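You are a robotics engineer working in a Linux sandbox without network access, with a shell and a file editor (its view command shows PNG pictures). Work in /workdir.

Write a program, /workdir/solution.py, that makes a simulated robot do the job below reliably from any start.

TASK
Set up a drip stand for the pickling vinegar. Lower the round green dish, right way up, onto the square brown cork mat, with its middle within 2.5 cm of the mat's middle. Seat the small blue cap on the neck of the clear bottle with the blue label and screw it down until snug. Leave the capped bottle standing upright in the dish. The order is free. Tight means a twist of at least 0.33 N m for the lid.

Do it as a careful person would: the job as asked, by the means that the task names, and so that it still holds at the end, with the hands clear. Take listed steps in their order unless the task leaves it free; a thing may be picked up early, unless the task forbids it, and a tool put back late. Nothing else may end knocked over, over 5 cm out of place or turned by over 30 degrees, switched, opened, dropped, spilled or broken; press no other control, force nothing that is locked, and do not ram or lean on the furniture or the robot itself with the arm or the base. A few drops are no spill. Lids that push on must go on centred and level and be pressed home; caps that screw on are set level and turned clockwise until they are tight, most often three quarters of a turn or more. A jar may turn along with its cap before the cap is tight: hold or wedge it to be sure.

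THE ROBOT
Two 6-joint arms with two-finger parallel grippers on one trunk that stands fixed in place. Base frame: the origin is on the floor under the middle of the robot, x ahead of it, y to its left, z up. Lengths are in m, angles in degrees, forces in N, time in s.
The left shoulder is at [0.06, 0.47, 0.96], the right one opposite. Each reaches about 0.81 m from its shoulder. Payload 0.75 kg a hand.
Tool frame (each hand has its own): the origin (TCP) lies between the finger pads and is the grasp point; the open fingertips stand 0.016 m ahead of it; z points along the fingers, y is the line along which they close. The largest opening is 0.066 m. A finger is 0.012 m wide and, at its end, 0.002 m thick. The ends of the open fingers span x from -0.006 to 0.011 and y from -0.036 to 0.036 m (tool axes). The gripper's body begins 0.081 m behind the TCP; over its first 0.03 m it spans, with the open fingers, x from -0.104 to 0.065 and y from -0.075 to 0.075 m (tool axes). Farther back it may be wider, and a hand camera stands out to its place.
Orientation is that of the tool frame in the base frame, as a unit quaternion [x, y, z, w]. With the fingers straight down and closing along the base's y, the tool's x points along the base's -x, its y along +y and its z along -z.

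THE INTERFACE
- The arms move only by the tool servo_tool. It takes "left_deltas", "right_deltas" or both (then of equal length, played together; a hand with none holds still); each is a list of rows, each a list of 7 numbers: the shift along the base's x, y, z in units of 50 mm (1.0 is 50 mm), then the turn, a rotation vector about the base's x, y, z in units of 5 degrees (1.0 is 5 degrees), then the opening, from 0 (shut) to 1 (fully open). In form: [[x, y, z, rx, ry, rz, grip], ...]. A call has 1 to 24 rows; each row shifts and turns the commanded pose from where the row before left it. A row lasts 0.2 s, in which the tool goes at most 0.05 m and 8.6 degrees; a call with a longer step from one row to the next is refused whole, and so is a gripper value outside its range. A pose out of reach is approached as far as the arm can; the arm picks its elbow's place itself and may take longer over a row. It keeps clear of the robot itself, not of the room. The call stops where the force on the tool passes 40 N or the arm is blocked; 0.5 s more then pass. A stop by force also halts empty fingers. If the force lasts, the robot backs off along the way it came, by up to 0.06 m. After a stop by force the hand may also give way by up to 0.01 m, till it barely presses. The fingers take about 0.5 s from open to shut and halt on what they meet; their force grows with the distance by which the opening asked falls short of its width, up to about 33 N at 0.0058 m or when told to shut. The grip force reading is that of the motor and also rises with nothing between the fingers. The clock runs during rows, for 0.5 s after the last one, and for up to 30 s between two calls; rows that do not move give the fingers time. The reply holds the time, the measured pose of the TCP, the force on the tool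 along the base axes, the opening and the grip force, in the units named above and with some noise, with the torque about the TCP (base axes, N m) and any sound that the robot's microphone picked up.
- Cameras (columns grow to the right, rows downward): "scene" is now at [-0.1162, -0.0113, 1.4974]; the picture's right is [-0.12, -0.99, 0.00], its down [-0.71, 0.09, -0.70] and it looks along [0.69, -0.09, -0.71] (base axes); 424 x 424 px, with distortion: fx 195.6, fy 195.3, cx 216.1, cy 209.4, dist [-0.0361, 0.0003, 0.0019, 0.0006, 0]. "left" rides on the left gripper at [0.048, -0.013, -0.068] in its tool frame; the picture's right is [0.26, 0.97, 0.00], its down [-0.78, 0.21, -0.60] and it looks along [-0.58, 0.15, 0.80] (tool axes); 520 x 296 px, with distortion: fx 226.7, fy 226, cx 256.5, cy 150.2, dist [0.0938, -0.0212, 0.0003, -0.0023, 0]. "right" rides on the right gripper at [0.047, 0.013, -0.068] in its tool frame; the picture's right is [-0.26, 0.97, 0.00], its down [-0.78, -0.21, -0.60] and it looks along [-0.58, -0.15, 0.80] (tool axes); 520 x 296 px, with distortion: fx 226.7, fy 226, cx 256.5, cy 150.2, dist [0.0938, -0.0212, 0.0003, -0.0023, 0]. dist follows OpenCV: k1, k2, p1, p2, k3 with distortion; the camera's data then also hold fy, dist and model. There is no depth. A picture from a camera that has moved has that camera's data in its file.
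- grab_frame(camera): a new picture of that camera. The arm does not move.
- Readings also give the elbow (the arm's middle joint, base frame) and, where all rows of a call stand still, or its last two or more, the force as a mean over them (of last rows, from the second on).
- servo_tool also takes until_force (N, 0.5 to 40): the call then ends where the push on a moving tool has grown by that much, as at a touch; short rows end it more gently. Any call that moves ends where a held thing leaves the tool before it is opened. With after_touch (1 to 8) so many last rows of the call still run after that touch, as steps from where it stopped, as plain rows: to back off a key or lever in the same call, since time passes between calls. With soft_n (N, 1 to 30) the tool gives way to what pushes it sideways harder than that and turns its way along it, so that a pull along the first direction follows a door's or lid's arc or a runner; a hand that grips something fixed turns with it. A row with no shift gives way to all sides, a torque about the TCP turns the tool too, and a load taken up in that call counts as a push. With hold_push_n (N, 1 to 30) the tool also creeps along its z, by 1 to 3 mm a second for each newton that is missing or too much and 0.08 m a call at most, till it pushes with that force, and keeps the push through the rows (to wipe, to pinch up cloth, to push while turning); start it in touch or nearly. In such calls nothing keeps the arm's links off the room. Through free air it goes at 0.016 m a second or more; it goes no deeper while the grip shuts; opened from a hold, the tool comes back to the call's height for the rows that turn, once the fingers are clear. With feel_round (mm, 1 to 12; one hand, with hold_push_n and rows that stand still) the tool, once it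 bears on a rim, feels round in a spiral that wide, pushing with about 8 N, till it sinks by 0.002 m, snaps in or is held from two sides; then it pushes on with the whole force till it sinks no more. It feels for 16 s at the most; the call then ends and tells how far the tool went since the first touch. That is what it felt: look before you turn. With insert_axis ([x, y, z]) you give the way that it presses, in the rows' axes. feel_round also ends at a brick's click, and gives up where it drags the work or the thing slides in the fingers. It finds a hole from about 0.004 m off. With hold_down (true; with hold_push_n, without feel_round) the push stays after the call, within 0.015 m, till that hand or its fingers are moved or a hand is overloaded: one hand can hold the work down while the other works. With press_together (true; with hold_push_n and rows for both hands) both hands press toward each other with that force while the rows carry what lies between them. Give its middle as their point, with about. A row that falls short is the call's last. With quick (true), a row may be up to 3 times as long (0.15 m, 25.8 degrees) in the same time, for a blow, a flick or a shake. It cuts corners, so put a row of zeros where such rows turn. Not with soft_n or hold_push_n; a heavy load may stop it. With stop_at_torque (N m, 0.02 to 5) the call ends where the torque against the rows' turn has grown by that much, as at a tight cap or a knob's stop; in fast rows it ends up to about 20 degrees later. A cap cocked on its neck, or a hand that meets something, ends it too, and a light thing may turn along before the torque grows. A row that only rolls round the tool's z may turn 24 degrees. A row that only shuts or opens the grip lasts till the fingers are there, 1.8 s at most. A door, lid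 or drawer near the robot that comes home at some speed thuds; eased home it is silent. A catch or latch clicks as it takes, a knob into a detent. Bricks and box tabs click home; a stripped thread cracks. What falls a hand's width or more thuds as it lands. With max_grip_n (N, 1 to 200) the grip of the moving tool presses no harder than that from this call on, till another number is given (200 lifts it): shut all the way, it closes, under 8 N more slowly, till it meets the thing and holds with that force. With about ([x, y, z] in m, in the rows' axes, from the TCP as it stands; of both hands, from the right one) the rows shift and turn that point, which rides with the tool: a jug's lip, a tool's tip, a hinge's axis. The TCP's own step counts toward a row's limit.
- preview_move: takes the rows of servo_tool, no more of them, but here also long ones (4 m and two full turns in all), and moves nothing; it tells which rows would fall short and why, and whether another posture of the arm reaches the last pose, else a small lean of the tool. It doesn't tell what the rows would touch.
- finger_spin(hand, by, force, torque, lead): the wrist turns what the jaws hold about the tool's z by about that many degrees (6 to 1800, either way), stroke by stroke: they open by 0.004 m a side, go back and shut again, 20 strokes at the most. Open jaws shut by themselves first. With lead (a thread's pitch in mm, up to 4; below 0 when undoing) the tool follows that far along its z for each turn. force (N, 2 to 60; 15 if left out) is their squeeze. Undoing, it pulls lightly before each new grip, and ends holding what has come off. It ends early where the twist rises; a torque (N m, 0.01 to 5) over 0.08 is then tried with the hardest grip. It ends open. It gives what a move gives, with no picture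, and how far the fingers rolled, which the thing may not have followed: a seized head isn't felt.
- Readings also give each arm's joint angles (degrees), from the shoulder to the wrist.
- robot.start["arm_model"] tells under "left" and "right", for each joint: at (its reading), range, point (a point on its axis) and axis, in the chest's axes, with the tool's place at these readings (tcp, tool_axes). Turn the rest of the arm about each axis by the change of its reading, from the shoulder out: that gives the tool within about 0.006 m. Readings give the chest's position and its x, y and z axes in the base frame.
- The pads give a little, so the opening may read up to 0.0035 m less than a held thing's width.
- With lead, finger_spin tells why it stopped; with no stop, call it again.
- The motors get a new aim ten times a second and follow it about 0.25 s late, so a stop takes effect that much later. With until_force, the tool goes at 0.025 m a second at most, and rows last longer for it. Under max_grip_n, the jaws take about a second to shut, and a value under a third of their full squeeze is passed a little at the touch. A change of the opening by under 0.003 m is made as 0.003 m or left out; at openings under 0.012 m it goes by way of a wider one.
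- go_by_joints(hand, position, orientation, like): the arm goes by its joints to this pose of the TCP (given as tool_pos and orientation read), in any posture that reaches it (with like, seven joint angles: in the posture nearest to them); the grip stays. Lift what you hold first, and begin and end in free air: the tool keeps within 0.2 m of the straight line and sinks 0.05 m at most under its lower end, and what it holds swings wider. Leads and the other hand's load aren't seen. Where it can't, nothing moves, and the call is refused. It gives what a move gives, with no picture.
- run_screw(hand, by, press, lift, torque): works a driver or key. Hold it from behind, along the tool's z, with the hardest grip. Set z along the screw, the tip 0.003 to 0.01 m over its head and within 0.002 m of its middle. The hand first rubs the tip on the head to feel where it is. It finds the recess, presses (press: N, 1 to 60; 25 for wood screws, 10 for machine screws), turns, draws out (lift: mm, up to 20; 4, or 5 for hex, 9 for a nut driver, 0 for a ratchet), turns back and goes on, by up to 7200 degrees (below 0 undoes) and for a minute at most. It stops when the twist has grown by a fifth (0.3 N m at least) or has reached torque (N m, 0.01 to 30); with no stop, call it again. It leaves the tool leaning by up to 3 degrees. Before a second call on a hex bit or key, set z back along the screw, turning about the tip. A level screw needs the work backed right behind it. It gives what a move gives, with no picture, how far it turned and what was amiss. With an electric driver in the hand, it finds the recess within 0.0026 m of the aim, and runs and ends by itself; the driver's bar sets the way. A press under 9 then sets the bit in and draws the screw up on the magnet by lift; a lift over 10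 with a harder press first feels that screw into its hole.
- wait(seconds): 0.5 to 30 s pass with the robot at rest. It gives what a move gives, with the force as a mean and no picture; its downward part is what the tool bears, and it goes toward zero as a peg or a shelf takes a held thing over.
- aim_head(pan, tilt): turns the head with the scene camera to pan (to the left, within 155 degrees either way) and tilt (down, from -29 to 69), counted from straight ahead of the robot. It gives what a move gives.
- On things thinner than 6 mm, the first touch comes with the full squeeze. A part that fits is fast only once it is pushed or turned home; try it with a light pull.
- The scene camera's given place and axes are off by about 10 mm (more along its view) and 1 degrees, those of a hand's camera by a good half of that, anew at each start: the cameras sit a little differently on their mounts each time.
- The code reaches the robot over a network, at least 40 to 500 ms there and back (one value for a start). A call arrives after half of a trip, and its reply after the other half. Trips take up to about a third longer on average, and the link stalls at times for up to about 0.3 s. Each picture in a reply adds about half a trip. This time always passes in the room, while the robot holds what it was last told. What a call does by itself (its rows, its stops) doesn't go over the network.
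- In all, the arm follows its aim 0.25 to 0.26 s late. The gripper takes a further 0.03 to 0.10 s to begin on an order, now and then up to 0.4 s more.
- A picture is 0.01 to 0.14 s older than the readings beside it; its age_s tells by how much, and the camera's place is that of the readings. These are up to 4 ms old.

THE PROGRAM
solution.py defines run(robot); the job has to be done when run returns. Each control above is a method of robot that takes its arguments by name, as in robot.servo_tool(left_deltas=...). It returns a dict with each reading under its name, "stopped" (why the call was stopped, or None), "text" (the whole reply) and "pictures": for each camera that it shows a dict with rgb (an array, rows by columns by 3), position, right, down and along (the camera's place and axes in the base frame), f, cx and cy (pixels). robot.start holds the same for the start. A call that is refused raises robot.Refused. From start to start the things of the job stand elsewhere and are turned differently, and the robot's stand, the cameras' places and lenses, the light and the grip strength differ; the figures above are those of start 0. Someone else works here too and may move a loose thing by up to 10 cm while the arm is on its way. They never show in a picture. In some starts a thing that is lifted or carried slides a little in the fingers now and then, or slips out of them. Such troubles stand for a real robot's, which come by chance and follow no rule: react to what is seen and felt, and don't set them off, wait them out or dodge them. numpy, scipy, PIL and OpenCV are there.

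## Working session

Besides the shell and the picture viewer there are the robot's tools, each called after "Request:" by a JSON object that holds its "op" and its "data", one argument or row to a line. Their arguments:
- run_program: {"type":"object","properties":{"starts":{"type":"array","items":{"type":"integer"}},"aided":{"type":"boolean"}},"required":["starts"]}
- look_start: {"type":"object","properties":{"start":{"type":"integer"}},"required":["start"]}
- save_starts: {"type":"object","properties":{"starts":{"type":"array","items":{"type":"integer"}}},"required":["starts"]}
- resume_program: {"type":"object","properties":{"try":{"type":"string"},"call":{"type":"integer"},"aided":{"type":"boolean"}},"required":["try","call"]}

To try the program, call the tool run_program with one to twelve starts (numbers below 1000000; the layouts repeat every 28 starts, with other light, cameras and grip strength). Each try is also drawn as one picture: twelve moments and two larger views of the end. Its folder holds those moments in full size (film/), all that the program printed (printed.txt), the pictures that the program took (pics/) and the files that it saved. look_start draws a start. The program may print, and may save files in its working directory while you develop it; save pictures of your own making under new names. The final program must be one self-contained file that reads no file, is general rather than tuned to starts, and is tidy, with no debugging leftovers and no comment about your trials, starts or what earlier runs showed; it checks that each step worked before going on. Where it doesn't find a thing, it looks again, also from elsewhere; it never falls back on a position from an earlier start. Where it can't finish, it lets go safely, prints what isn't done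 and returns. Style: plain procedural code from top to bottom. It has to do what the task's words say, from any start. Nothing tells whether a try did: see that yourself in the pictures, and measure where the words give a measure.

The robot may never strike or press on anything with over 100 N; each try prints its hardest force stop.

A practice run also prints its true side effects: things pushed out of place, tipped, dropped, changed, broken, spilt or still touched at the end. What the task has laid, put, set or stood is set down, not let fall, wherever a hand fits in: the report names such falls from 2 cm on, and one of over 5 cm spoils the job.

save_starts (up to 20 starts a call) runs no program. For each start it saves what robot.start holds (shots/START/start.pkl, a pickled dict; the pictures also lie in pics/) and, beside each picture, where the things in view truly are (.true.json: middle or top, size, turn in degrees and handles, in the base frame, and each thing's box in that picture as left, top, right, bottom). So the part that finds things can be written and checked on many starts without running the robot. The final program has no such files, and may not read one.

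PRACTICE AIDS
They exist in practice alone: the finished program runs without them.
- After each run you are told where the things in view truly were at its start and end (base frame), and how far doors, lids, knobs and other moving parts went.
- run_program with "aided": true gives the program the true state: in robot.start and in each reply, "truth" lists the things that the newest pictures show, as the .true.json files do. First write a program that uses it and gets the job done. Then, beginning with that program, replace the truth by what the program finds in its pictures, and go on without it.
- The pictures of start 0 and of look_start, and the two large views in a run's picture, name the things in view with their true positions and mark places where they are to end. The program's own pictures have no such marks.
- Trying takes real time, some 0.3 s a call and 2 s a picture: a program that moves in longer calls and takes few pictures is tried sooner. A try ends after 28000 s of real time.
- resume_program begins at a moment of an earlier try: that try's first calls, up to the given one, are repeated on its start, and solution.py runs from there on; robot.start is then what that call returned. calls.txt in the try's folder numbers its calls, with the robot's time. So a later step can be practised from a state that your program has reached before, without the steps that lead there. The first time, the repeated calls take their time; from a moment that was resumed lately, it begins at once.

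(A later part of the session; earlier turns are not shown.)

```bash
cd /workdir && cat src/h_cap.py
```

```text
# ---------------------------------------------------------------- the cap

CAP_GRIP_HEIGHT, CAP_OPENING, CAP_WIDTHS = 0.021, 0.05, (0.026, 0.036)
# The left hand's roll at which it has most of a clockwise turn before it.
WOUND_UP = -165.0


def choose_parking(cap, bottle, workplace):
    """A place for the cap near the left shoulder, away from the bottle's way to the workplace."""
    spots = GRID[::5, ::5].reshape(-1, 3)
    reach = gap(spots, SHOULDER["left"])
    usable = ((spots[:, 0] > state["edge"] + 0.06) & (reach > 0.26) & (reach < 0.42) & (spots[:, 1] < 0.5)
              & (off_path(spots, bottle, workplace) > ROOM_FOR_HAND + 0.02)
              & (off_mat(spots, state["seen"]["mat"]) > 0.03))
    if not usable.any():
        raise Setback("there is no free place for the cap")
    return spots[usable][gap(spots[usable], cap).argmin()]


def cap_approach(cap, bottle, leans):
    """The room beside the bottle and the tool axes of the best way down to the cap; the fingers close level."""
    place, choices = cap + UP * CAP_GRIP_HEIGHT, []
    for lean in leans:
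        for angle in range(-150, 151, 15):
            tool = facing("left", cap, 0.0, angle) @ turn([0.0, np.radians(lean), 0.0])
            way = [(place, tool)] + between(place + UP * 0.04, tool, *aloft("left", place, tool), 0.05)
            room = clearance("left", way, bottle)
            choices.append((min(room, 0.025) - 2e-4 * abs(lean) - 2e-5 * abs(angle), room, tool))
    return max(choices, key=lambda choice: choice[0])[1:]


def take_cap(cap, bottle, leans):
    """Pick the cap from above with the left hand, which may lean by one of these angles; returns where it lay."""
    for _ in range(3):
        room, tool = cap_approach(cap, bottle, leans)
        if room < 0.003:
            raise Setback("the hand has no room at the cap")
        swing("left", *aloft("left", cap, tool))
        move("left", cap + UP * (CAP_GRIP_HEIGHT + 0.04), tool, 0.09, 0.03)
        settle("left", cap + UP * (CAP_GRIP_HEIGHT + 0.04), tool, 0.002)
        seen = see("cap", look("left"), cap)
        if seen is None:
            raise Setback("the cap is not where it was")
        shift, cap = gap(seen, cap), seen
        if shift < 0.012:
            break
        move("left", *aloft("left", *tool_pose("left")), 0.12, 0.03)
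    else:
        raise Setback("the cap does not stay in its place")
    set_grip("left", CAP_OPENING)
    place = cap + UP * (CAP_GRIP_HEIGHT - 0.007) - tool[:, 2] * 0.007
    settle("left", place + UP * 0.025, tool, 0.002)
    move("left", place, tool, 0.016, 0.008)
    settle("left", place, tool)
    seen = see("cap", look("left"), cap, 0.02)
    if seen is None or gap(seen, cap) > 0.005:
        raise Setback("the cap is not between the fingers")
    grasp("left", "cap", *CAP_WIDTHS)
    return seen


def park_cap(cap, bottle, parking):
    cap = take_cap(cap, bottle, (0, 15, -15, 30, -30, 42, -42))
    start, tool = tool_pose("left")
    move("left", start + UP * 0.015, tool)
    place = start + parking - cap
    move("left", at(place, start[2] + 0.015), tool)
    settle("left", place + UP * 0.01, tool, 0.003, 3)
    set_down("left", place, tool, CAP_OPENING)
    withdraw("left")


def neck_from_cap(bottle, depth):
    """How far the neck lies from the held cap, whose rim is so deep under the TCP; one picture shows both."""
    view, (place, tool) = look("left"), tool_pose("left")
    guess = place + tool[:, 2] * depth
    sight = unit(guess - view["place"])
    side = unit(np.cross(sight, UP))
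    pose, fit = search("cap", view, guess, np.c_[[side, np.cross(sight, side), sight], np.zeros(3)] * 0.01, 0.002)
    neck = see("ring", view, bottle, 0.015)
    if fit < 0.25 or neck is None:
        raise Setback("the cap is not to be seen over the neck")
    ray = pose[:3] + UP * CAP_HEIGHT / 2 - view["place"]
    cap = view["place"] + ray * (guess[2] + CAP_HEIGHT / 2 - view["place"][2]) / ray[2]
    return at(neck - cap, 0.0)


def seat_cap(bottle, depth):
    """Line the held cap up with the neck by eye and push it lightly on; if it stays on the rim, feel round."""
    tool = facing("left", bottle, 0.0, WOUND_UP)
    swing("left", *aloft("left", bottle - heading("left", bottle) * 0.04, tool))
    place = bottle + UP * (BOTTLE_HEIGHT + depth) - tool[:, 0] * 0.007
    move("left", place + UP * 0.016, tool)
    for feeling in ({}, {}, {"feel_round": 3}, {"feel_round": 5}):
        for over in (0.015, 0.005, 0.004, 0.004, 0.004):
            settle("left", place + UP * over, tool, 0.001, 3)
            miss = neck_from_cap(bottle, depth)
            place = at(tool_pose("left")[0] + miss, place[2])
            if over < 0.01 and np.linalg.norm(miss) < 0.001:
                break
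        move("left", place - UP * 0.002, tool, 0.002, 0.002)
        look("left")  # DEV
        send({"left": []}, rest=7, hold_push_n=4, **feeling)
        look("left")  # DEV
        height = tool_pose("left")[0][2]
        if height < place[2] - 0.007:
            return
        place[2], depth = height, height - bottle[2] - BOTTLE_HEIGHT
        move("left", place + UP * 0.008, tool)
    raise Setback("the cap does not go on the neck")


def twist():
    """The clockwise twist that the left hand reads."""
    return -np.dot(state["reply"]["left_moment"], read_pose("left")[1][:, 2])


def roll(place, by):
    """Turn the left wrist clockwise while the hand is kept upright at a place."""
    goal, now = posture("left", place, facing("left", place, 0.0)), read_joints("left")
    goal[5] = now[5] - np.radians(by)
    follow({"left": np.linspace(now, goal, int(abs(by) / 5.0) + 2)[1:]}, rest=2)


def stand_over(place):
    """Have the left hand upright at a place, whatever its roll."""
    wrist = np.degrees(read_joints("left")[5] + state["offsets"]["left"][5])
    settle("left", place, facing("left", place, 0.0, -wrist))


def regrip(place, back=0.0):
    """Let the cap sit level on the neck, turn the open hand back by some degrees and take the cap anew."""
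    release("left", CAP_OPENING)
    stand_over(place)
    if back:
        roll(place, -back)
        stand_over(place)
    grasp("left", "cap", *CAP_WIDTHS)


def put_cap_on():
    """Seat the cap with the left hand while the right hand holds the bottle on the counter."""
    state["edge"] = counter_edge(look("scene"))
    find("mat")
    find("dish")
    bottle, cap = find("open bottle"), find("cap")
    workplace = choose_workplace(bottle, cap)
    if (gap(cap, workplace) < ROOM_FOR_HAND or off_path(cap, bottle, workplace) < 0.06
            or cap_approach(cap, workplace, (0,))[0] < 0.012):
        parking = choose_parking(cap, bottle, workplace)
        park_cap(cap, bottle, parking)
        cap = parking
    bottle = bring_bottle("open bottle", bottle, workplace)
    cap = take_cap(cap, bottle, (0,))
    place, tool = tool_pose("left")
    move("left", place + UP * 0.04, tool)
    move("left", *aloft("left", place, tool), 0.12, 0.03)
    seat_cap(take_bottle("right", "open bottle", bottle, SHOULDER_GRIP), place[2] - cap[2])
    state["held"]["left"]["stand"] = tool_pose("left")


def retake_capped_bottle():
    """Take hold of the bottle with the right hand and bring the open left hand down round its cap."""
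    bottle = find("capped bottle")
    bottle = bring_bottle("capped bottle", bottle, choose_workplace(bottle))
    bottle = take_bottle("right", "capped bottle", bottle, SHOULDER_GRIP)
    tool = facing("left", bottle, 0.0, WOUND_UP)
    swing("left", *aloft("left", bottle - heading("left", bottle) * 0.04, tool))
    for over in (0.035, 0.03):
        settle("left", bottle + UP * (BOTTLE_HEIGHT + over), tool, 0.002)
        bottle = see("head", look("left"), bottle, 0.02)
        if bottle is None:
            raise Setback("the cap is not to be seen on the bottle")
    move("left", bottle + UP * (BOTTLE_HEIGHT + CAP_GRIP_HEIGHT - 0.012), tool, 0.01, 0.005)


def tighten_cap():
    """Turn the seated cap clockwise, in ever finer steps, till the twist has risen well over its running value."""
    fresh = state["held"]["right"] is not None
    if not fresh:
        retake_capped_bottle()
    place = tool_pose("left")[0]
    regrip(place)
    turned, stiff, twists, running = 0.0, 0.0, [0.0], 0.1
    while turned < 800.0:
        if np.degrees(read_joints("left")[5]) < -160.0:
            regrip(place, 220.0)
        by = 30.0 if fresh and turned < 200.0 else 6.0 if np.mean(twists[-2:]) < running + 0.13 else 2.0
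        roll(at(place, tool_pose("left")[0][2]), by)
        turned += by
        twists.append(twist())
        if by == 30.0:
            running = np.clip(np.median(twists[1:]), 0.03, 0.12)
        rise = np.mean(twists[-3:]) - running
        stiff = stiff + by if rise > 0.33 else 0.0
        tnote(turned, rise)  # DEV
        if rise > 0.47 or stiff > 20.0:
            for hand in HANDS:
                release(hand)
                withdraw(hand)
            return
    raise Setback("the cap does not get tight")
```

```bash
cd /workdir && cat src/b_kin.py src/e_see.py
```

```text
# ---------------------------------------------------------------- geometry and kinematics

def turn(vector):
    """Rotation matrix of a rotation vector in radians."""
    return cv2.Rodrigues(np.asarray(vector, float))[0]


def turn_vector(matrix):
    return Rotation.from_matrix(matrix).as_rotvec()


def skew(v):
    return np.cross(np.eye(3), np.asarray(v)[..., None, :])


def at(xy, z):
    return np.array([xy[0], xy[1], z])


def gap(a, b):
    """Distance of two places, seen from above."""
    return np.linalg.norm(np.asarray(a)[..., :2] - np.asarray(b)[..., :2], axis=-1)


def off_mat(places, mat):
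    """How far places lie outside the mat's square; below 0 inside."""
    local = np.abs((places[..., :3] - mat[:3]) @ turn(UP * mat[3] / MAT_SIDE))[..., :2] - MAT_SIDE / 2
    return np.linalg.norm(np.maximum(local, 0.0), axis=-1) + np.minimum(local.max(-1), 0.0)


def off_path(places, start, end):
    """How far places lie from the straight way between two others."""
    return gap(places[..., None, :], np.linspace(start[:2], end[:2], 40)).min(-1)


def heading(hand, place):
    """Level unit vector from the hand's shoulder toward a place."""
    return at(place[:2] - SHOULDER[hand][:2], 0.0) / gap(place, SHOULDER[hand])


def facing(hand, place, pitch, roll=0.0):
    """Tool axes in the arm's own plane: pitch 0 points down, 90 away from the shoulder."""
    way = heading(hand, place)
    yaw = np.degrees(np.arctan2(way[1], way[0]))
    return Rotation.from_euler("ZYZ", [yaw, 180.0 - pitch, roll], degrees=True).as_matrix()


def forward(hand, joints):
    """Tool place, tool axes and the 6 x 6 Jacobian at these joint angles (radians)."""
    model = state["model"][hand]
    rotation, shift = np.eye(3), at([0.0, 0.0], SHOULDER[hand][2])
    points, axes = [], []
    for j, angle in zip(JOINTS, joints):
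        axis = rotation @ model["axis"][j]
        axis /= np.linalg.norm(axis)
        point = rotation @ model["point"][j] + shift
        step = turn(axis * (angle - np.radians(model["at"][j])))
        rotation, shift = step @ rotation, step @ (shift - point) + point
        points.append(point)
        axes.append(axis)
    place = rotation @ model["tcp"] + shift
    tool = rotation @ Rotation.from_matrix(np.transpose(model["tool_axes"])).as_matrix()
    return place, tool, np.vstack([np.cross(axes, place - np.array(points)).T, np.transpose(axes)])


def inverse(hand, place, tool):
    """Joint angles for a pose, elbow up and forearm unrolled; None where it is out of reach."""
    wrist = place - 0.2 * tool[:, 2] - SHOULDER[hand]
    span = np.linalg.norm(wrist)
    if not 0.15 < span < 0.601:
        return None
    rise, bend = np.arcsin(wrist[2] / span), np.arccos(span / 0.606)
    waist = np.arctan2(wrist[1], wrist[0]) * np.sign(state["model"][hand]["axis"][0][2])
    tilt = rise - bend - np.arctan2(tool[2, 2], tool[:2, 2] @ wrist[:2] / np.linalg.norm(wrist[:2]))
    joints = np.array([waist, 1.37 - rise - bend, 2 * bend + 0.2, 0.0, tilt, 0.0])
    for _ in range(60):
        p, axes, jacobian = forward(hand, joints)
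        miss = np.r_[place - p, turn_vector(tool @ axes.T)]
        if np.linalg.norm(miss) < 1e-5:
            limits = np.radians(state["model"][hand]["range"])[JOINTS]
            inside = np.all((joints > limits[:, 0] - 0.08) & (joints < limits[:, 1] + 0.08))
            return joints if inside else None
        step = np.linalg.solve(jacobian.T @ jacobian + 1e-5 * np.eye(6), jacobian.T @ miss)
        joints = joints + step * min(1.0, 0.4 / np.abs(step).max())
    return None


def read_pose(hand):
    reply = state["reply"]
    return np.array(reply[hand + "_tool_pos"]), Rotation.from_quat(reply[hand + "_orientation"]).as_matrix()


def read_joints(hand):
    """The joints' readings, refined by the finer reading of the tool's pose."""
    joints = np.radians(state["reply"][hand + "_joint angles"])[JOINTS]
    (place, tool), (p, axes, jacobian) = read_pose(hand), forward(hand, joints)
    miss = np.r_[place - p, turn_vector(tool @ axes.T)]
    return joints + np.linalg.solve(jacobian.T @ jacobian + 1e-4 * np.eye(6), jacobian.T @ miss)


def corrected(hand, joints, place, axes):
    """Where a pose that rides on the hand truly is, given the joints' offsets."""
    p0, r0, _ = forward(hand, joints)
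    p1, r1, _ = forward(hand, joints + state["offsets"][hand])
    return p1 + r1 @ r0.T @ (place - p0), r1 @ r0.T @ axes


def tool_pose(hand):
    return corrected(hand, read_joints(hand), *read_pose(hand))


# ---------------------------------------------------------------- finding things in pictures

# For each thing: the colour that marks it and the least score at which it counts as seen.
# The ring is the blue collar under the bottle's thread; the head is the ring with the cap on it.
LOOKS = {"cap": ("blue", 0.36), "dish": ("green", 0.18), "mat": ("cork", 0.3), "ring": ("blue", 0.12),
         "head": ("blue", 0.12), "open bottle": ("pale", 0.33), "capped bottle": ("pale", 0.33)}
NECK = {"open bottle": "ring", "capped bottle": "head"}
# Round things as circles (radius, height) whose hull is their outline.
PROFILE = {"cap": np.array([[CAP_RADIUS, 0.0], [CAP_RADIUS, CAP_HEIGHT - 0.0017], [CAP_RADIUS - 0.0017, CAP_HEIGHT]]),
           "head": np.array([[RING_RADIUS, RING_HEIGHT - 0.0025], [CAP_RADIUS, BOTTLE_HEIGHT + 0.003]]),
           "dish": np.array([[DISH_FOOT, 0.0], [DISH_RADIUS, DISH_HEIGHT]])}


def unit(v):
    return v / (np.linalg.norm(v, axis=-1, keepdims=True) + 1e-9)


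def ramp(values, low, high):
    return np.clip((values - low) / (high - low), 0.0, 1.0)


def colours(view):
    """Maps, from 0 to 1, of the colours that matter; the counter's own colour is their reference."""
    if "colours" not in view:
        balanced = view["rgb"].astype(np.float32) * state["balance"][view["camera"]]
        red, green, blue = np.moveaxis(np.log(balanced + 8.0), -1, 0)
        cool, fresh = blue - red, green - red
        near = view["camera"] in HANDS
        view["colours"] = {"blue": ramp(blue - green, -0.15, 0.25) if near else ramp(cool, -0.7, 0.6),
                           "pale": ramp(blue - green, -0.5, 0.0),
                           "green": ramp(fresh, -0.2, 0.08) * ramp(green - blue, -0.1, 0.05),
                           "cork": ramp(blur(fresh, 0.8), -0.25, -0.33) * ramp(fresh, -0.6, -0.45),
                           "stone": ramp(fresh, -0.5, -0.35) * ramp(cool, -0.2, -0.35)}
    return view["colours"]


def mean_colour(view, colour, points):
    return sample(colours(view)[colour], project(view, points)).mean(-1)


def outline(thing, view, poses):
    """Points of the thing's outline as this view would show it, and the outward directions there."""
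    feet = poses[:, None, :3]
    if thing == "mat":
        angles = poses[:, 3:] / MAT_SIDE + np.repeat(np.arange(4) * np.pi / 2, 8)
        outward = np.stack([np.cos(angles), np.sin(angles), 0 * angles], -1)
        along = np.cross(UP, outward) * np.tile(np.linspace(-0.85, 0.85, 8), 4)[:, None]
        return feet + (outward + along) * MAT_SIDE / 2 + UP * MAT_THICK, outward
    height = RING_HEIGHT if thing == "ring" else PROFILE[thing][:, 1].mean()
    sight = unit(feet + UP * height - view["place"])
    side = unit(np.cross(sight, UP))
    if thing == "ring":
        angles = np.radians(np.linspace(-80, 80, 17))[:, None]
        radial = np.cross(side, UP) * np.cos(angles) + side * np.sin(angles)
        return feet + UP * height + radial * (RING_RADIUS - 0.001), unit(np.cross(np.cross(UP, radial), sight))
    angles = (np.arange(32)[:, None] + 0.5) * np.pi / 16
    outward = side * np.cos(angles) + np.cross(side, sight) * np.sin(angles)
    level = np.linalg.norm(outward[..., :2], axis=-1, keepdims=True)
    circle = PROFILE[thing][np.argmax(level * PROFILE[thing][:, 0] + outward[..., 2:] * PROFILE[thing][:, 1], -1)]
    radial, ahead = outward * [1, 1, 0] / level, np.cross(UP, side)
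    if thing == "head":
        radial -= 2 * ahead * np.maximum((radial * ahead).sum(-1, keepdims=True), 0.0) * (outward[..., 2:] < 0)
    return feet + radial * circle[..., :1] + UP * circle[..., 1:], outward


def label_score(view, poses):
    """How well a label, white and blue with the counter to both sides, fits a bottle standing there."""
    feet = poses[:, None, :3]
    side = unit(np.cross(feet - view["place"], UP))
    halves = []
    for heights in ((0.02, 0.04, 0.06), (0.08, 0.1, 0.12)):
        across, height = (a.reshape(-1, 1) for a in np.meshgrid([-1.0, -0.5, 0.0, 0.5, 1.0], heights))
        inside = feet + UP * height + side * across * BOTTLE_RADIUS * 0.8
        beside = feet + UP * height + side * np.copysign(BOTTLE_RADIUS + 0.004 + 0.012 * np.abs(across), across)
        halves.append(mean_colour(view, "pale", inside) - mean_colour(view, "pale", beside))
    return np.min(halves, 0)


def score(thing, view, poses, step):
    """How well the thing fits the view at each pose (x, y, z of its foot, and for the mat its turn)."""
    part, colour = NECK.get(thing, thing), LOOKS[thing][0]
    points, outward = outline(part, view, poses)
    pixel = np.linalg.norm(points - view["place"], axis=-1, keepdims=True) / view["focal"][0]
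    margin = np.maximum(max(step, 0.0015), 1.5 * pixel)
    if part == "ring":
        shifts = ((-0.001, 0.001), (-0.004 - pixel, 0.004 + pixel))
    else:
        shifts = ((-margin, -0.35 * margin), (0.35 * margin, margin))
    on, off = (np.mean([mean_colour(view, colour, points + outward * shift) for shift in pair], 0) for pair in shifts)
    if thing in NECK:
        return np.minimum(1.3 * (on - off), label_score(view, poses) + 0.3 * (on - off))
    if thing == "cap" and step > 0.002:
        off += mean_colour(view, colour, points + outward * (margin + 0.005))
    return on - off


def footing(thing, places):
    """The height at which a thing stands at these places: on the counter, the mat or the dish's floor."""
    heights, seen = np.full(len(places), TOP), state["seen"]
    if thing != "mat" and "mat" in seen:
        heights += MAT_THICK * (off_mat(places, seen["mat"]) < 0.0)
    if thing not in ("mat", "dish") and "dish" in seen:
        heights += DISH_FLOOR * (gap(places, seen["dish"]) < DISH_FOOT)
    return heights


def search(thing, view, centre, spans, step, pull=0.0):
    """The best pose on a grid about a centre, refined on ever finer grids, and its score.

    Each span is a direction of the search, as long as the search reaches to either side; where all are level,
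    the thing is taken to stand. The pull favours poses near the centre.
    """
    pose, spans = np.r_[centre, 0.0][:4], np.array(spans, float)
    counts = np.ceil(np.linalg.norm(spans, axis=1) / step)
    while step > 0.0002:
        ticks = np.meshgrid(*[np.arange(-n, n + 1) * step for n in counts])
        poses = pose + np.stack(ticks, -1).reshape(-1, len(spans)) @ unit(spans)
        if not spans[:, 2].any():
            poses[:, 2] = footing(thing, poses)
        parts = np.array_split(poses, len(poses) // 4000 + 1)
        scores = np.concatenate([score(thing, view, part, step) for part in parts])
        best = np.argmax(scores - pull * gap(poses, centre))
        pose, step, counts = poses[best], step / 3, [4] * len(spans)
    return pose, scores[best]


def see(thing, view, near=None, reach=0.12):
    """Where the thing stands in this view, near a place or anywhere on the counter; None if unseen."""
    centre, reach, pull = ((0.47, 0.0), (0.26, 0.62), 0.0) if near is None else (near, (reach, reach), 0.5)
    spans = [[reach[0], 0, 0, 0], [0, reach[1], 0, 0]] + [[0, 0, 0, MAT_SIDE * np.pi / 4]] * (thing == "mat")
    step = {"mat": 0.018, "dish": 0.008, "cap": 0.004}.get(thing, 0.003)
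    pose, fit = search(thing, view, at(centre, TOP), spans, step, pull)
    if fit < LOOKS[thing][1]:
        return None
    state["seen"][thing] = pose if thing == "mat" else pose[:3]
    return state["seen"][thing]


def counter_edge(view):
    """The x of the counter's front edge, from the lower border of its stone."""
    places = np.arange(0.15, 0.45, 0.001)
    line = np.stack(np.meshgrid(places, np.linspace(-0.3, 0.3, 60), [TOP - TOP_THICK], indexing="ij"), -1)[:, :, 0]
    behind, before = ([mean_colour(view, "stone", line + [shift, 0.0, 0.0]) for shift in shifts]
                      for shifts in ((0.002, 0.01, 0.03, 0.06), (-0.002, -0.006, -0.015)))
    return places[np.argmax(np.mean(behind, 0) - np.mean(before, 0))]


def balance_colours(views):
    """Gains for each camera's red, green and blue that give the counter its usual colour."""
    state["balance"] = {}
    for camera in CAMERAS:
        stone = np.concatenate([sample(view["rgb"], project(view, GRID[view["grain"][1] > 0]))
                                for view in views if view["camera"] == camera])
        red_green_blue = np.median(stone, 0)
        state["balance"][camera] = np.float32([1.0, 0.79, 0.485] * red_green_blue[:1] / red_green_blue)
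```

```bash
cd /workdir && cat src/f_hands.py src/g_bottle.py src/i_dish.py src/x_main.py
```

```text
# ---------------------------------------------------------------- going about with care

HIGH = 1.20
# Points on the outside of a hand, in its tool frame: the gripper's body and the open fingers.
HAND_BODY = np.array([[x, y, z] for x in np.linspace(-0.104, 0.065, 9) for y in np.linspace(-0.075, 0.075, 7)
                      for z in (-0.081, -0.11, -0.14, -0.17, -0.2)])
FINGERS = np.array([[x, side * y, z] for side in (-1, 1) for x, y, z in (
    (0.0, 0.03, 0.016), (0.015, 0.04, -0.02), (-0.015, 0.04, -0.02), (0.025, 0.06, -0.055), (-0.025, 0.06, -0.055))])
# Poses from which a hand's camera overlooks the counter: x, y to the hand's own side, roll.
LOOKOUTS = ((0.30, 0.47, 45.0), (0.30, 0.25, 0.0), (0.41, 0.40, 90.0), (0.22, 0.17, -20.0))


def grasp(hand, name, least, most):
    """Shut the fingers on a thing whose width lies between two limits."""
    set_grip(hand, 0.0)
    if not least <= width(hand) <= most:
        raise Setback(f"the {hand} hand did not get the {name}")
    state["held"][hand] = {"name": name, "least": least, "stand": tool_pose(hand)}


def release(hand, opening=OPENING):
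    state["held"][hand] = None
    set_grip(hand, opening)


def set_down(hand, place, tool, opening=OPENING):
    """Lower what the hand holds gently till it stands, and open the fingers."""
    state["held"][hand]["stand"] = (place, tool)
    move(hand, place, tool, 0.01, 0.005)
    settle(hand, place, tool, 0.002, 2)
    release(hand, opening)


def aloft(hand, place, tool, height=HIGH):
    """The pose over a place, by default higher than all things, with the hand leaning out as its reach asks."""
    place, across = at(place, height), np.cross(heading(hand, place), UP)
    for lean in np.radians(np.arange(0.0, 90.0, 5.0)):
        axes = turn(across * lean) @ tool
        if np.linalg.norm(place - 0.2 * axes[:, 2] - SHOULDER[hand]) < 0.58:
            joints = inverse(hand, place, axes)
            if joints is not None and joints[4] < np.radians(118.0):
                return place, axes
    raise Setback(f"the {hand} hand cannot get over {np.round(place[:2], 3)}")


def staging(hand, place):
    """The pose, high and short of a place, by way of which a hand turns from pointing down to level."""
    reach = np.clip(gap(place, SHOULDER[hand]) - 0.1, 0.28, 0.48)
    return at(SHOULDER[hand] + heading(hand, place) * reach, 1.26), facing(hand, place, 45.0)


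def withdraw(hand):
    """Take the empty hand up and out of the way."""
    place, tool = tool_pose(hand)
    if tool[2, 2] > -0.3:
        if place[2] < HIGH - 0.02:
            move(hand, place - heading(hand, place) * 0.04 + UP * 0.09, tool, 0.05)
        swing(hand, *staging(hand, place))
    elif place[2] < HIGH - 0.02:
        if place[2] < TOP + 0.07:
            move(hand, *aloft(hand, place, tool, TOP + 0.09), 0.05)
        move(hand, *aloft(hand, place, tool), 0.12, 0.03)
    home = at(SHOULDER[hand] + [0.24, 0.0, 0.0], HIGH + 0.02)
    swing(hand, home, facing(hand, home, 0.0))
    if state["grip"][hand] < 1.0:
        set_grip(hand, OPENING)


def put_back(hand):
    """Set down what the hand holds where it last stood."""
    (place, tool), (here, axes) = state["held"][hand]["stand"], tool_pose(hand)
    if here[2] > place[2] + 0.1:
        move(hand, *aloft(hand, here, axes))
        swing(hand, *aloft(hand, place, tool))
        move(hand, place + UP * 0.02, tool, 0.09, 0.03)
    elif gap(here, place) > 0.01:
        move(hand, at(place, here[2]), tool)
    else:
        place, tool = at(here, min(here[2], place[2])), axes
    set_down(hand, place, tool, width(hand) + 0.025)


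def let_go():
    """Put down what the hands hold and clear them away."""
    for hand in HANDS:
        for _ in range(3):
            try:
                if state["held"][hand]:
                    put_back(hand)
                else:
                    release(hand, width(hand) + (0.05 if tool_pose(hand)[1][2, 2] > -0.3 else 0.02))
                withdraw(hand)
                break
            except (Setback, state["robot"].Refused) as trouble:
                print(f"While letting go: {trouble}.")


def clearance(hand, poses, bottle):
    """The least room from the hand and forearm at these poses to the bottle and the counter; -1 if out of reach."""
    room = 1.0
    for place, tool in poses:
        if inverse(hand, place, tool) is None:
            return -1.0
        body = place + HAND_BODY @ tool.T
        forearm = place - 0.2 * tool[:, 2] - np.outer(np.linspace(0.0, 0.2, 8), heading(hand, place))
        points = np.vstack([body, place + FINGERS @ tool.T] + [forearm + s for s in np.r_[np.eye(3), -np.eye(3)] * 0.035])
        height = points[:, 2] - bottle[2]
        beside = gap(points, bottle) - np.interp(height, [0.135, 0.193], [BOTTLE_RADIUS, RING_RADIUS])
        room = min(room, np.maximum(beside, height - BOTTLE_HEIGHT).min(), body[:, 2].min() - TOP - 0.01)
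    return room


def find(thing):
    """Look for a thing all over the counter: with the head's camera, then with the free hands' from elsewhere."""
    pose = see(thing, look("scene"))
    for x, y, roll in LOOKOUTS:
        for hand, side in zip(HANDS, (1.0, -1.0)):
            if pose is None and not state["held"][hand]:
                place = np.array([x, side * y, HIGH + 0.01])
                swing(hand, place, facing(hand, place, 0.0, side * roll))
                send({hand: []}, rest=2)
                pose = see(thing, look(hand))
                withdraw(hand)
    if pose is None:
        raise Setback(f"the {thing} is nowhere to be seen")
    return pose


# ---------------------------------------------------------------- the bottle

# Grips on the bottle: height over its foot, the hand's pitch, the bottle's axis in the tool frame, widths.
NECK_GRIP = (0.200, 100.0, np.array([0.003, 0.0, 0.005]), (0.018, 0.029))
SHOULDER_GRIP = (0.163, 105.0, np.array([0.003, 0.0, 0.0]), (0.034, 0.058))
ROOM_FOR_HAND = 0.125
OVER_DISH = MAT_THICK + DISH_HEIGHT + 0.022


def bottle_pose(hand, foot, grip):
    """The hand's pose for a grip on a bottle that stands here."""
    height, pitch, offset, _ = grip
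    tool = facing(hand, foot, pitch)
    return foot + UP * height - tool @ offset, tool


def take_bottle(hand, kind, foot, grip):
    """Come up to the bottle from the side, aiming anew on the way, and grip it; returns where it stands."""
    place, tool = bottle_pose(hand, foot, grip)
    for pose in (staging(hand, foot), (at(place - heading(hand, foot) * 0.06, HIGH), tool)):
        swing(hand, *pose)
        seen = see(kind, look("scene"), foot)
        if seen is not None and gap(seen, foot) > 0.02:
            raise Setback("the bottle has been moved")
    for _ in range(3):
        move(hand, place - heading(hand, foot) * 0.06, tool, 0.06)
        settle(hand, place - heading(hand, foot) * 0.06, tool, 0.004, 2)
        seen = see(NECK[kind], look(hand), foot)
        if seen is None or gap(seen, foot) > 0.03:
            raise Setback("the bottle is not where it was")
        shift, foot = gap(seen, foot), seen
        place, tool = bottle_pose(hand, foot, grip)
        if shift < 0.012:
            break
    move(hand, place, tool)
    settle(hand, place, tool)
    seen = see(NECK[kind], look(hand), foot, 0.015)
    if seen is None or gap(seen, foot) > 0.008:
        raise Setback("the bottle is not between the fingers")
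    grasp(hand, "bottle", *grip[3])
    return seen


def carry_bottle(foot, lift):
    """Carry the bottle in the left hand so high over the counter, and stand it at a place."""
    start, axes = tool_pose("left")
    move("left", start + UP * lift, axes)
    settle("left", start + UP * lift, axes, 0.004, 3)
    place, tool = bottle_pose("left", foot, NECK_GRIP)
    over = at(place, start[2] + lift)
    move("left", over, tool)
    settle("left", over, tool, 0.003, 3)
    look("scene")  # DEV
    set_down("left", place - UP * 0.001, tool)
    withdraw("left")


def choose_workplace(bottle, cap=None):
    """Where the bottle stands flat, the left hand reaches over it and the right hand reaches its side."""
    spots = np.vstack([at(bottle, TOP), GRID[::2, ::2].reshape(-1, 3)])
    left, right = gap(spots, SHOULDER["left"]), gap(spots, SHOULDER["right"])
    inland, beside_mat = spots[:, 0] - state["edge"], off_mat(spots, state["seen"]["mat"])
    usable = ((inland > BOTTLE_RADIUS) & (left < 0.422) & (left > 0.33) & (right < 0.79)
              & (beside_mat > BOTTLE_RADIUS + 0.005) & (gap(spots, state["seen"]["dish"]) > 0.11))
    if not usable.any():
        raise Setback("there is no free place that both hands reach")
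    cost = (2.0 * np.maximum(left - 0.38, 0.0) + np.maximum(right - 0.74, 0.0) + 3.0 * np.maximum(right - 0.77, 0.0)
            + np.maximum(0.05 - inland, 0.0) + 4.0 * np.maximum(0.04 - inland, 0.0) + np.maximum(0.05 - beside_mat, 0.0)
            + 0.1 * gap(spots, bottle) + 0.03 * (gap(spots, bottle) > 0.0))
    if cap is not None:
        cost += 0.04 * (gap(spots, cap) < ROOM_FOR_HAND)
    return spots[usable][cost[usable].argmin()]


def bring_bottle(kind, bottle, workplace):
    """Have the bottle stand at the workplace; returns where it is seen there."""
    if gap(bottle, workplace) > 0.0:
        take_bottle("left", kind, bottle, NECK_GRIP)
        past_dish = off_path(state["seen"]["dish"], bottle, workplace) < DISH_RADIUS + BOTTLE_RADIUS + 0.015
        carry_bottle(workplace, OVER_DISH if past_dish else 0.018)
        bottle = find(kind)
    if gap(bottle, workplace) > 0.025:
        raise Setback("the bottle does not stand where it was put")
    return bottle


# ---------------------------------------------------------------- the dish

WALL_PITCH, DISH_OPENING = 8.0, 0.032


def dish_pose(foot):
    """The right hand's pose astride the near wall of a dish that stands here."""
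    place = foot - heading("right", foot) * (DISH_RADIUS - 0.003) + UP * (DISH_HEIGHT - 0.009)
    for pitch in np.arange(WALL_PITCH, 40.0, 2.0):
        tool = facing("right", foot, pitch, -90.0)
        if np.linalg.norm(place + UP * 0.02 - 0.2 * tool[:, 2] - SHOULDER["right"]) < 0.59:
            break
    return place, tool


def take_dish(dish):
    """Come down over the dish, aiming anew on the way, and pinch its wall with the right hand."""
    for _ in range(3):
        place, tool = dish_pose(dish)
        swing("right", *aloft("right", place, tool))
        move("right", place - tool[:, 2] * 0.07, tool, 0.09, 0.03)
        settle("right", place - tool[:, 2] * 0.07, tool, 0.004, 2)
        seen = see("dish", look("right"), dish)
        if seen is None:
            raise Setback("the dish is not where it was")
        shift, dish = gap(seen, dish), seen
        if shift < 0.015:
            break
    else:
        raise Setback("the dish does not stay in its place")
    place, tool = dish_pose(dish)
    set_grip("right", DISH_OPENING)
    settle("right", place - tool[:, 2] * 0.04, tool, 0.003)
    move("right", place, tool, 0.02, 0.01)
    settle("right", place, tool, 0.002)
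    grasp("right", "dish", 0.001, 0.012)


def carry_dish(mat):
    """Carry the held dish low to the middle of the mat and lower it there."""
    start, axes = tool_pose("right")
    move("right", start + UP * 0.025, axes)
    settle("right", start + UP * 0.025, axes, 0.004, 3)
    place, tool = dish_pose(at(mat, TOP + MAT_THICK))
    move("right", at(place, start[2] + 0.025), tool)
    settle("right", at(place, start[2] + 0.025), tool, 0.003, 3)
    set_down("right", place - UP * 0.001, tool, DISH_OPENING)
    move("right", place - tool[:, 2] * 0.045 - heading("right", place) * 0.005, tool)
    withdraw("right")


def place_dish(within=0.012):
    """Have the dish on the middle of the mat; returns where it is seen there."""
    for _ in range(4):
        mat, dish = find("mat"), find("dish")
        if gap(dish, mat) < within:
            return dish
        bottle = find("capped bottle")
        if off_path(bottle, dish, mat) < DISH_RADIUS + BOTTLE_RADIUS + 0.015:
            bring_bottle("capped bottle", bottle, choose_workplace(bottle))
        take_dish(dish)
        carry_dish(find("mat"))
    raise Setback("the dish does not come to the middle of the mat")


def stand_bottle():
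    """Have the capped bottle stand on the dish's floor, with the dish still on the middle of the mat."""
    for _ in range(4):
        dish, bottle = place_dish(0.019), find("capped bottle")
        if gap(bottle, dish) < 0.035:
            return
        take_bottle("left", "capped bottle", bottle, NECK_GRIP)
        if gap(find("dish"), dish) > 0.01:
            raise Setback("the dish has been moved")
        carry_bottle(dish + UP * DISH_FLOOR, OVER_DISH)
    raise Setback("the bottle does not come to stand in the dish")


# ---------------------------------------------------------------- the job

def run(robot):
    begin(robot)
    steps = [(calibrate, "the cameras are not calibrated"),
             (put_cap_on, "the cap is not on the bottle"),
             (tighten_cap, "the cap is not screwed tight"),
             (place_dish, "the dish is not on the middle of the mat"),
             (stand_bottle, "the bottle does not stand in the dish on the mat")]
    for done, (step, _) in enumerate(steps):
        for _ in range(TRIES):
            try:
                step()
                break
            except (Setback, robot.Refused) as trouble:
                print(f"Setback: {trouble}.")
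                let_go()
        else:
            print("Not done: " + "; ".join(undone for _, undone in steps[done:]) + ".")
            return
    print("Done: the capped bottle stands in the dish on the mat.")
```

```bash
cd /workdir && cat src/z_dbg.py mkresume.py build.sh summ.sh sub.py t54.py; ls runs | tail -20
```

```text
# ---- development wrapper
import pickle, traceback
LOG = []
class Spy:
    def __init__(self, robot):
        self.robot = robot; self.start = robot.start; self.Refused = robot.Refused
        LOG.append(('start', {}, robot.start))
    def __getattr__(self, name):
        def f(**kw):
            r = getattr(self.robot, name)(**kw); LOG.append((name, kw, r)); return r
        return f
def odd(r):
    return [l for l in r['text'].split('\n') if not l.startswith(('left_', 'right_', 't:', 'chest', 'head', 'left joints', 'right joints'))]
_out = []
def note(*a):
    _out.append(f"[{len(LOG)-1}] " + ' '.join(str(np.round(x, 4)) if isinstance(x, (np.ndarray, float)) else str(x) for x in a))
def truth(name, fresh=True):
    r = call('grab_frame', camera='scene') if fresh else LOG[-1][2]
    for o in r.get('truth', []):
        if o['name'] == name and 'centre' in o and not (name == 'lid' and max(o.get('size', [0])) > 0.05):
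            return o
_run = run
def run(robot):
    np.set_printoptions(suppress=True, linewidth=200)
    try:
        _run(Spy(robot))
    except Exception:
        note(traceback.format_exc()); print(traceback.format_exc())
    finally:
        open('notes.txt', 'w').write('\n'.join(_out) + '\n')
        pickle.dump(LOG, open('log.pkl', 'wb'))
        pickle.dump({k: v for k, v in state.items() if k != 'robot'}, open('state.pkl', 'wb'))
VERBOSE = False

NAME={'cap':'lid','dish':'nut dish','mat':'cork trivet','open bottle':'condiment bottle','capped bottle':'condiment bottle','head':'condiment bottle','ring':'condiment bottle'}
def _last(name):
    for o in LOG[-1][2].get('truth') or []:
        if o['name'] == name and 'centre' in o and not (name == 'lid' and max(o.get('size', [0])) > 0.05): return o
_see = see
def see(thing, view, *a, **k):
    p = _see(thing, view, *a, **k); o = _last(NAME[thing])
    note('see', thing, view['camera'], None if p is None else p[:3], 'fit %.2f' % state['fit'],
         *(('err', np.round((p[:2] - o['centre'][:2]) * 1000, 1), 'tilt', o['tilt'], 'foot', o['foot_top_z'][0]) if o and p is not None else ('true', o['centre']) if o else ()))
    return p
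_search = search
def search(*a, **k):
    r = _search(*a, **k); state['fit'] = r[1]; return r
_nfc = neck_from_cap
def neck_from_cap(bottle, depth):
    m = _nfc(bottle, depth); c = _last('lid'); b = _last('condiment bottle')
    note('miss', np.round(m[:2] * 1000, 1), 'depth %.1f z %.4f' % (depth * 1000, tool_pose('left')[0][2]), *(('true', np.round((np.array(b['centre']) - c['centre'])[:2] * 1000), c['centre'][2], c['tilt']) if c and b else ()))
    return m
_look = look
def look(camera):
    v = _look(camera); c = _last('lid'); b = _last('condiment bottle')
    if camera == 'left' and c and b and state['held']['right'] and c['centre'][2] < 1.153: note('   cap', np.round((np.array(b['centre']) - c['centre'])[:2] * 1000), c['centre'][2], c['tilt'], b['tilt'], 'z %.4f' % tool_pose('left')[0][2])
    return v
_cw = choose_workplace
def choose_workplace(*a):
    w = _cw(*a); note('PLAN edge', state['edge'], 'W', w, gap(w, SHOULDER['left']), gap(w, SHOULDER['right'])); return w
def _traced(name):
    f = globals()[name]
    def g(*a, **k):
        note('>', name, *[x for x in a if isinstance(x, str)])
        try: r = f(*a, **k)
        except Setback as e: note('!! SETBACK in', name, e); raise
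        if name in ('grasp',): note('   width', width(a[0]), state['reply'][a[0] + '_grasp_force'])
        return r
    globals()[name] = g
for _n in 'calibrate take_bottle carry_bottle take_cap park_cap seat_cap tighten_cap regrip take_dish carry_dish stand_bottle let_go put_cap_on retake_capped_bottle grasp set_down'.split(): _traced(_n)
_call = call
def call(control, **arguments):
    r = _call(control, **arguments)
    if r.get('stopped') or (control != 'grab_frame' and any(w in r['text'] for w in ('out of reach', 'sound', 'short'))): note('   STOP', (r['stopped'] or '')[:110], ' '.join(odd(r))[:160])
    return r

def tnote(turned, rise):
    if turned < 200 and turned > 0: return
    extra = ()
    if state['robot'].start.get('truth'):
        call('grab_frame', camera='left'); c = _last('lid'); b = _last('condiment bottle')
        if c and b: extra = ('rel', (b['yaw'] - c['yaw']) % 360, 'byaw', b['yaw'], 'tilt', b['tilt'], c['tilt'], 'z', c['centre'][2], b['centre'][2])
    note('turn', turned, 'tw %.2f rise %.2f' % (twist(), rise), 'z %.4f' % tool_pose('left')[0][2], width('left'), width('right'), *extra)
import sys,pickle,base64
s=pickle.load(open(sys.argv[1]+'/state.pkl','rb')); k=int(sys.argv[2])
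L=pickle.load(open(sys.argv[1]+'/log.pkl','rb'))
s={a:b for a,b in s.items() if a not in ('reply','data','views')}
for n,kw,r in L[:k+1]:
    for h in ('left','right'):
        if h+'_deltas' in kw and n=='servo_tool': s['grip'][h]=kw[h+'_deltas'][-1][6]
s['lead']={h:v*0 for h,v in s['lead'].items()}
print("import base64,pickle\ndef resume(robot):\n    state.update(pickle.loads(base64.b64decode(%r))); state.update(robot=robot, reply=robot.start)\n    if 'left_tool_pos' not in robot.start: call('wait', seconds=0.5)\n"%base64.b64encode(pickle.dumps(s)))
print('''def show(name):
    o = truth(name)
    if o: note(name, o['centre'], 'tilt', o['tilt'], 'yaw', o['yaw'], o['foot_top_z']); return np.array(o['centre'])
def tell(r, hand='left'):
    p, R = tool_pose(hand); note(round(r['t'], 1), p, 'lean', np.round(np.degrees(R[:2, 2]), 1), 'q6', r[hand + '_joint angles'][6], r[hand + '_ft_force'], r[hand + '_moment'], r[hand + '_gripper_width'], r[hand + '_grasp_force'], 'STOP' if r['stopped'] else '', odd(r))
''')
#!/bin/bash
# build.sh [exp file]: dev build; build.sh final: the deliverable
cd /workdir
if [ "$1" = final ]; then cat src/[a-x]_*.py | grep -v '# DEV' > solution.py; 
elif [ -n "$1" ]; then cat src/[a-w]_*.py $1 src/z_dbg.py > solution.py
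else cat src/[a-x]_*.py src/z_dbg.py > solution.py; fi
python3 -m py_compile solution.py && echo built
#!/bin/bash
# summ.sh run-number: what went amiss, and the last turn line
for d in runs/$1_start*; do echo "== $d"; grep -E 'SETBACK|STOP|None|Trace|Error' $d/notes.txt | grep -v 'it sank' | cut -c1-150 | awk '!s[$1]++' | head -${2:-12}; grep 'turn ' $d/notes.txt | sed -n '$p' | cut -c1-130; done
def sub(f,*pairs):
    s=open(f).read()
    for a,b in zip(pairs[::2],pairs[1::2]):
        assert a in s,(f,a); s=s.replace(a,b)
    open(f,'w').write(s)
from off import *
L,V=load(sys.argv[1]); ims=[]
for v in V:
    if v['call'] in map(int,sys.argv[2:]):
        state['reply']=v['reply']; P,R=tool_pose('left'); g=P+R[:,2]*.021; b=tr(v,'condiment bottle')
        sight=unit(g-v['place']); side=unit(np.cross(sight,UP))
        cp,f=search('cap',v,g,np.c_[[side,np.cross(sight,side),sight],np.zeros(3)]*.01,.002); rp,f2=search('ring',v,at(g,TOP),[[.015,0,0,0],[0,.015,0,0]],.003)
        print(v['call'],np.round(P,4),np.round(np.degrees(R[:2,2]),1),np.round(rp[:2],4),'%.2f %.2f'%(f,f2))
        ims.append(crop(v,g-UP*.006,55,2.8,[(outline('cap',v,cp[None])[0][0],(0,0,255)),(outline('ring',v,rp[None])[0][0],(0,255,0))],0.7))
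sheet(ims,5)
009_start12
010_start12
011_start12
012_start12
013_start12
014_start12
015_start12
016_start12
017_start12
018_start0
018_start4
019_start14
019_start17
019_start21
019_start7
019_start8
019_start9
020_start14
020_start17
020_start7
```

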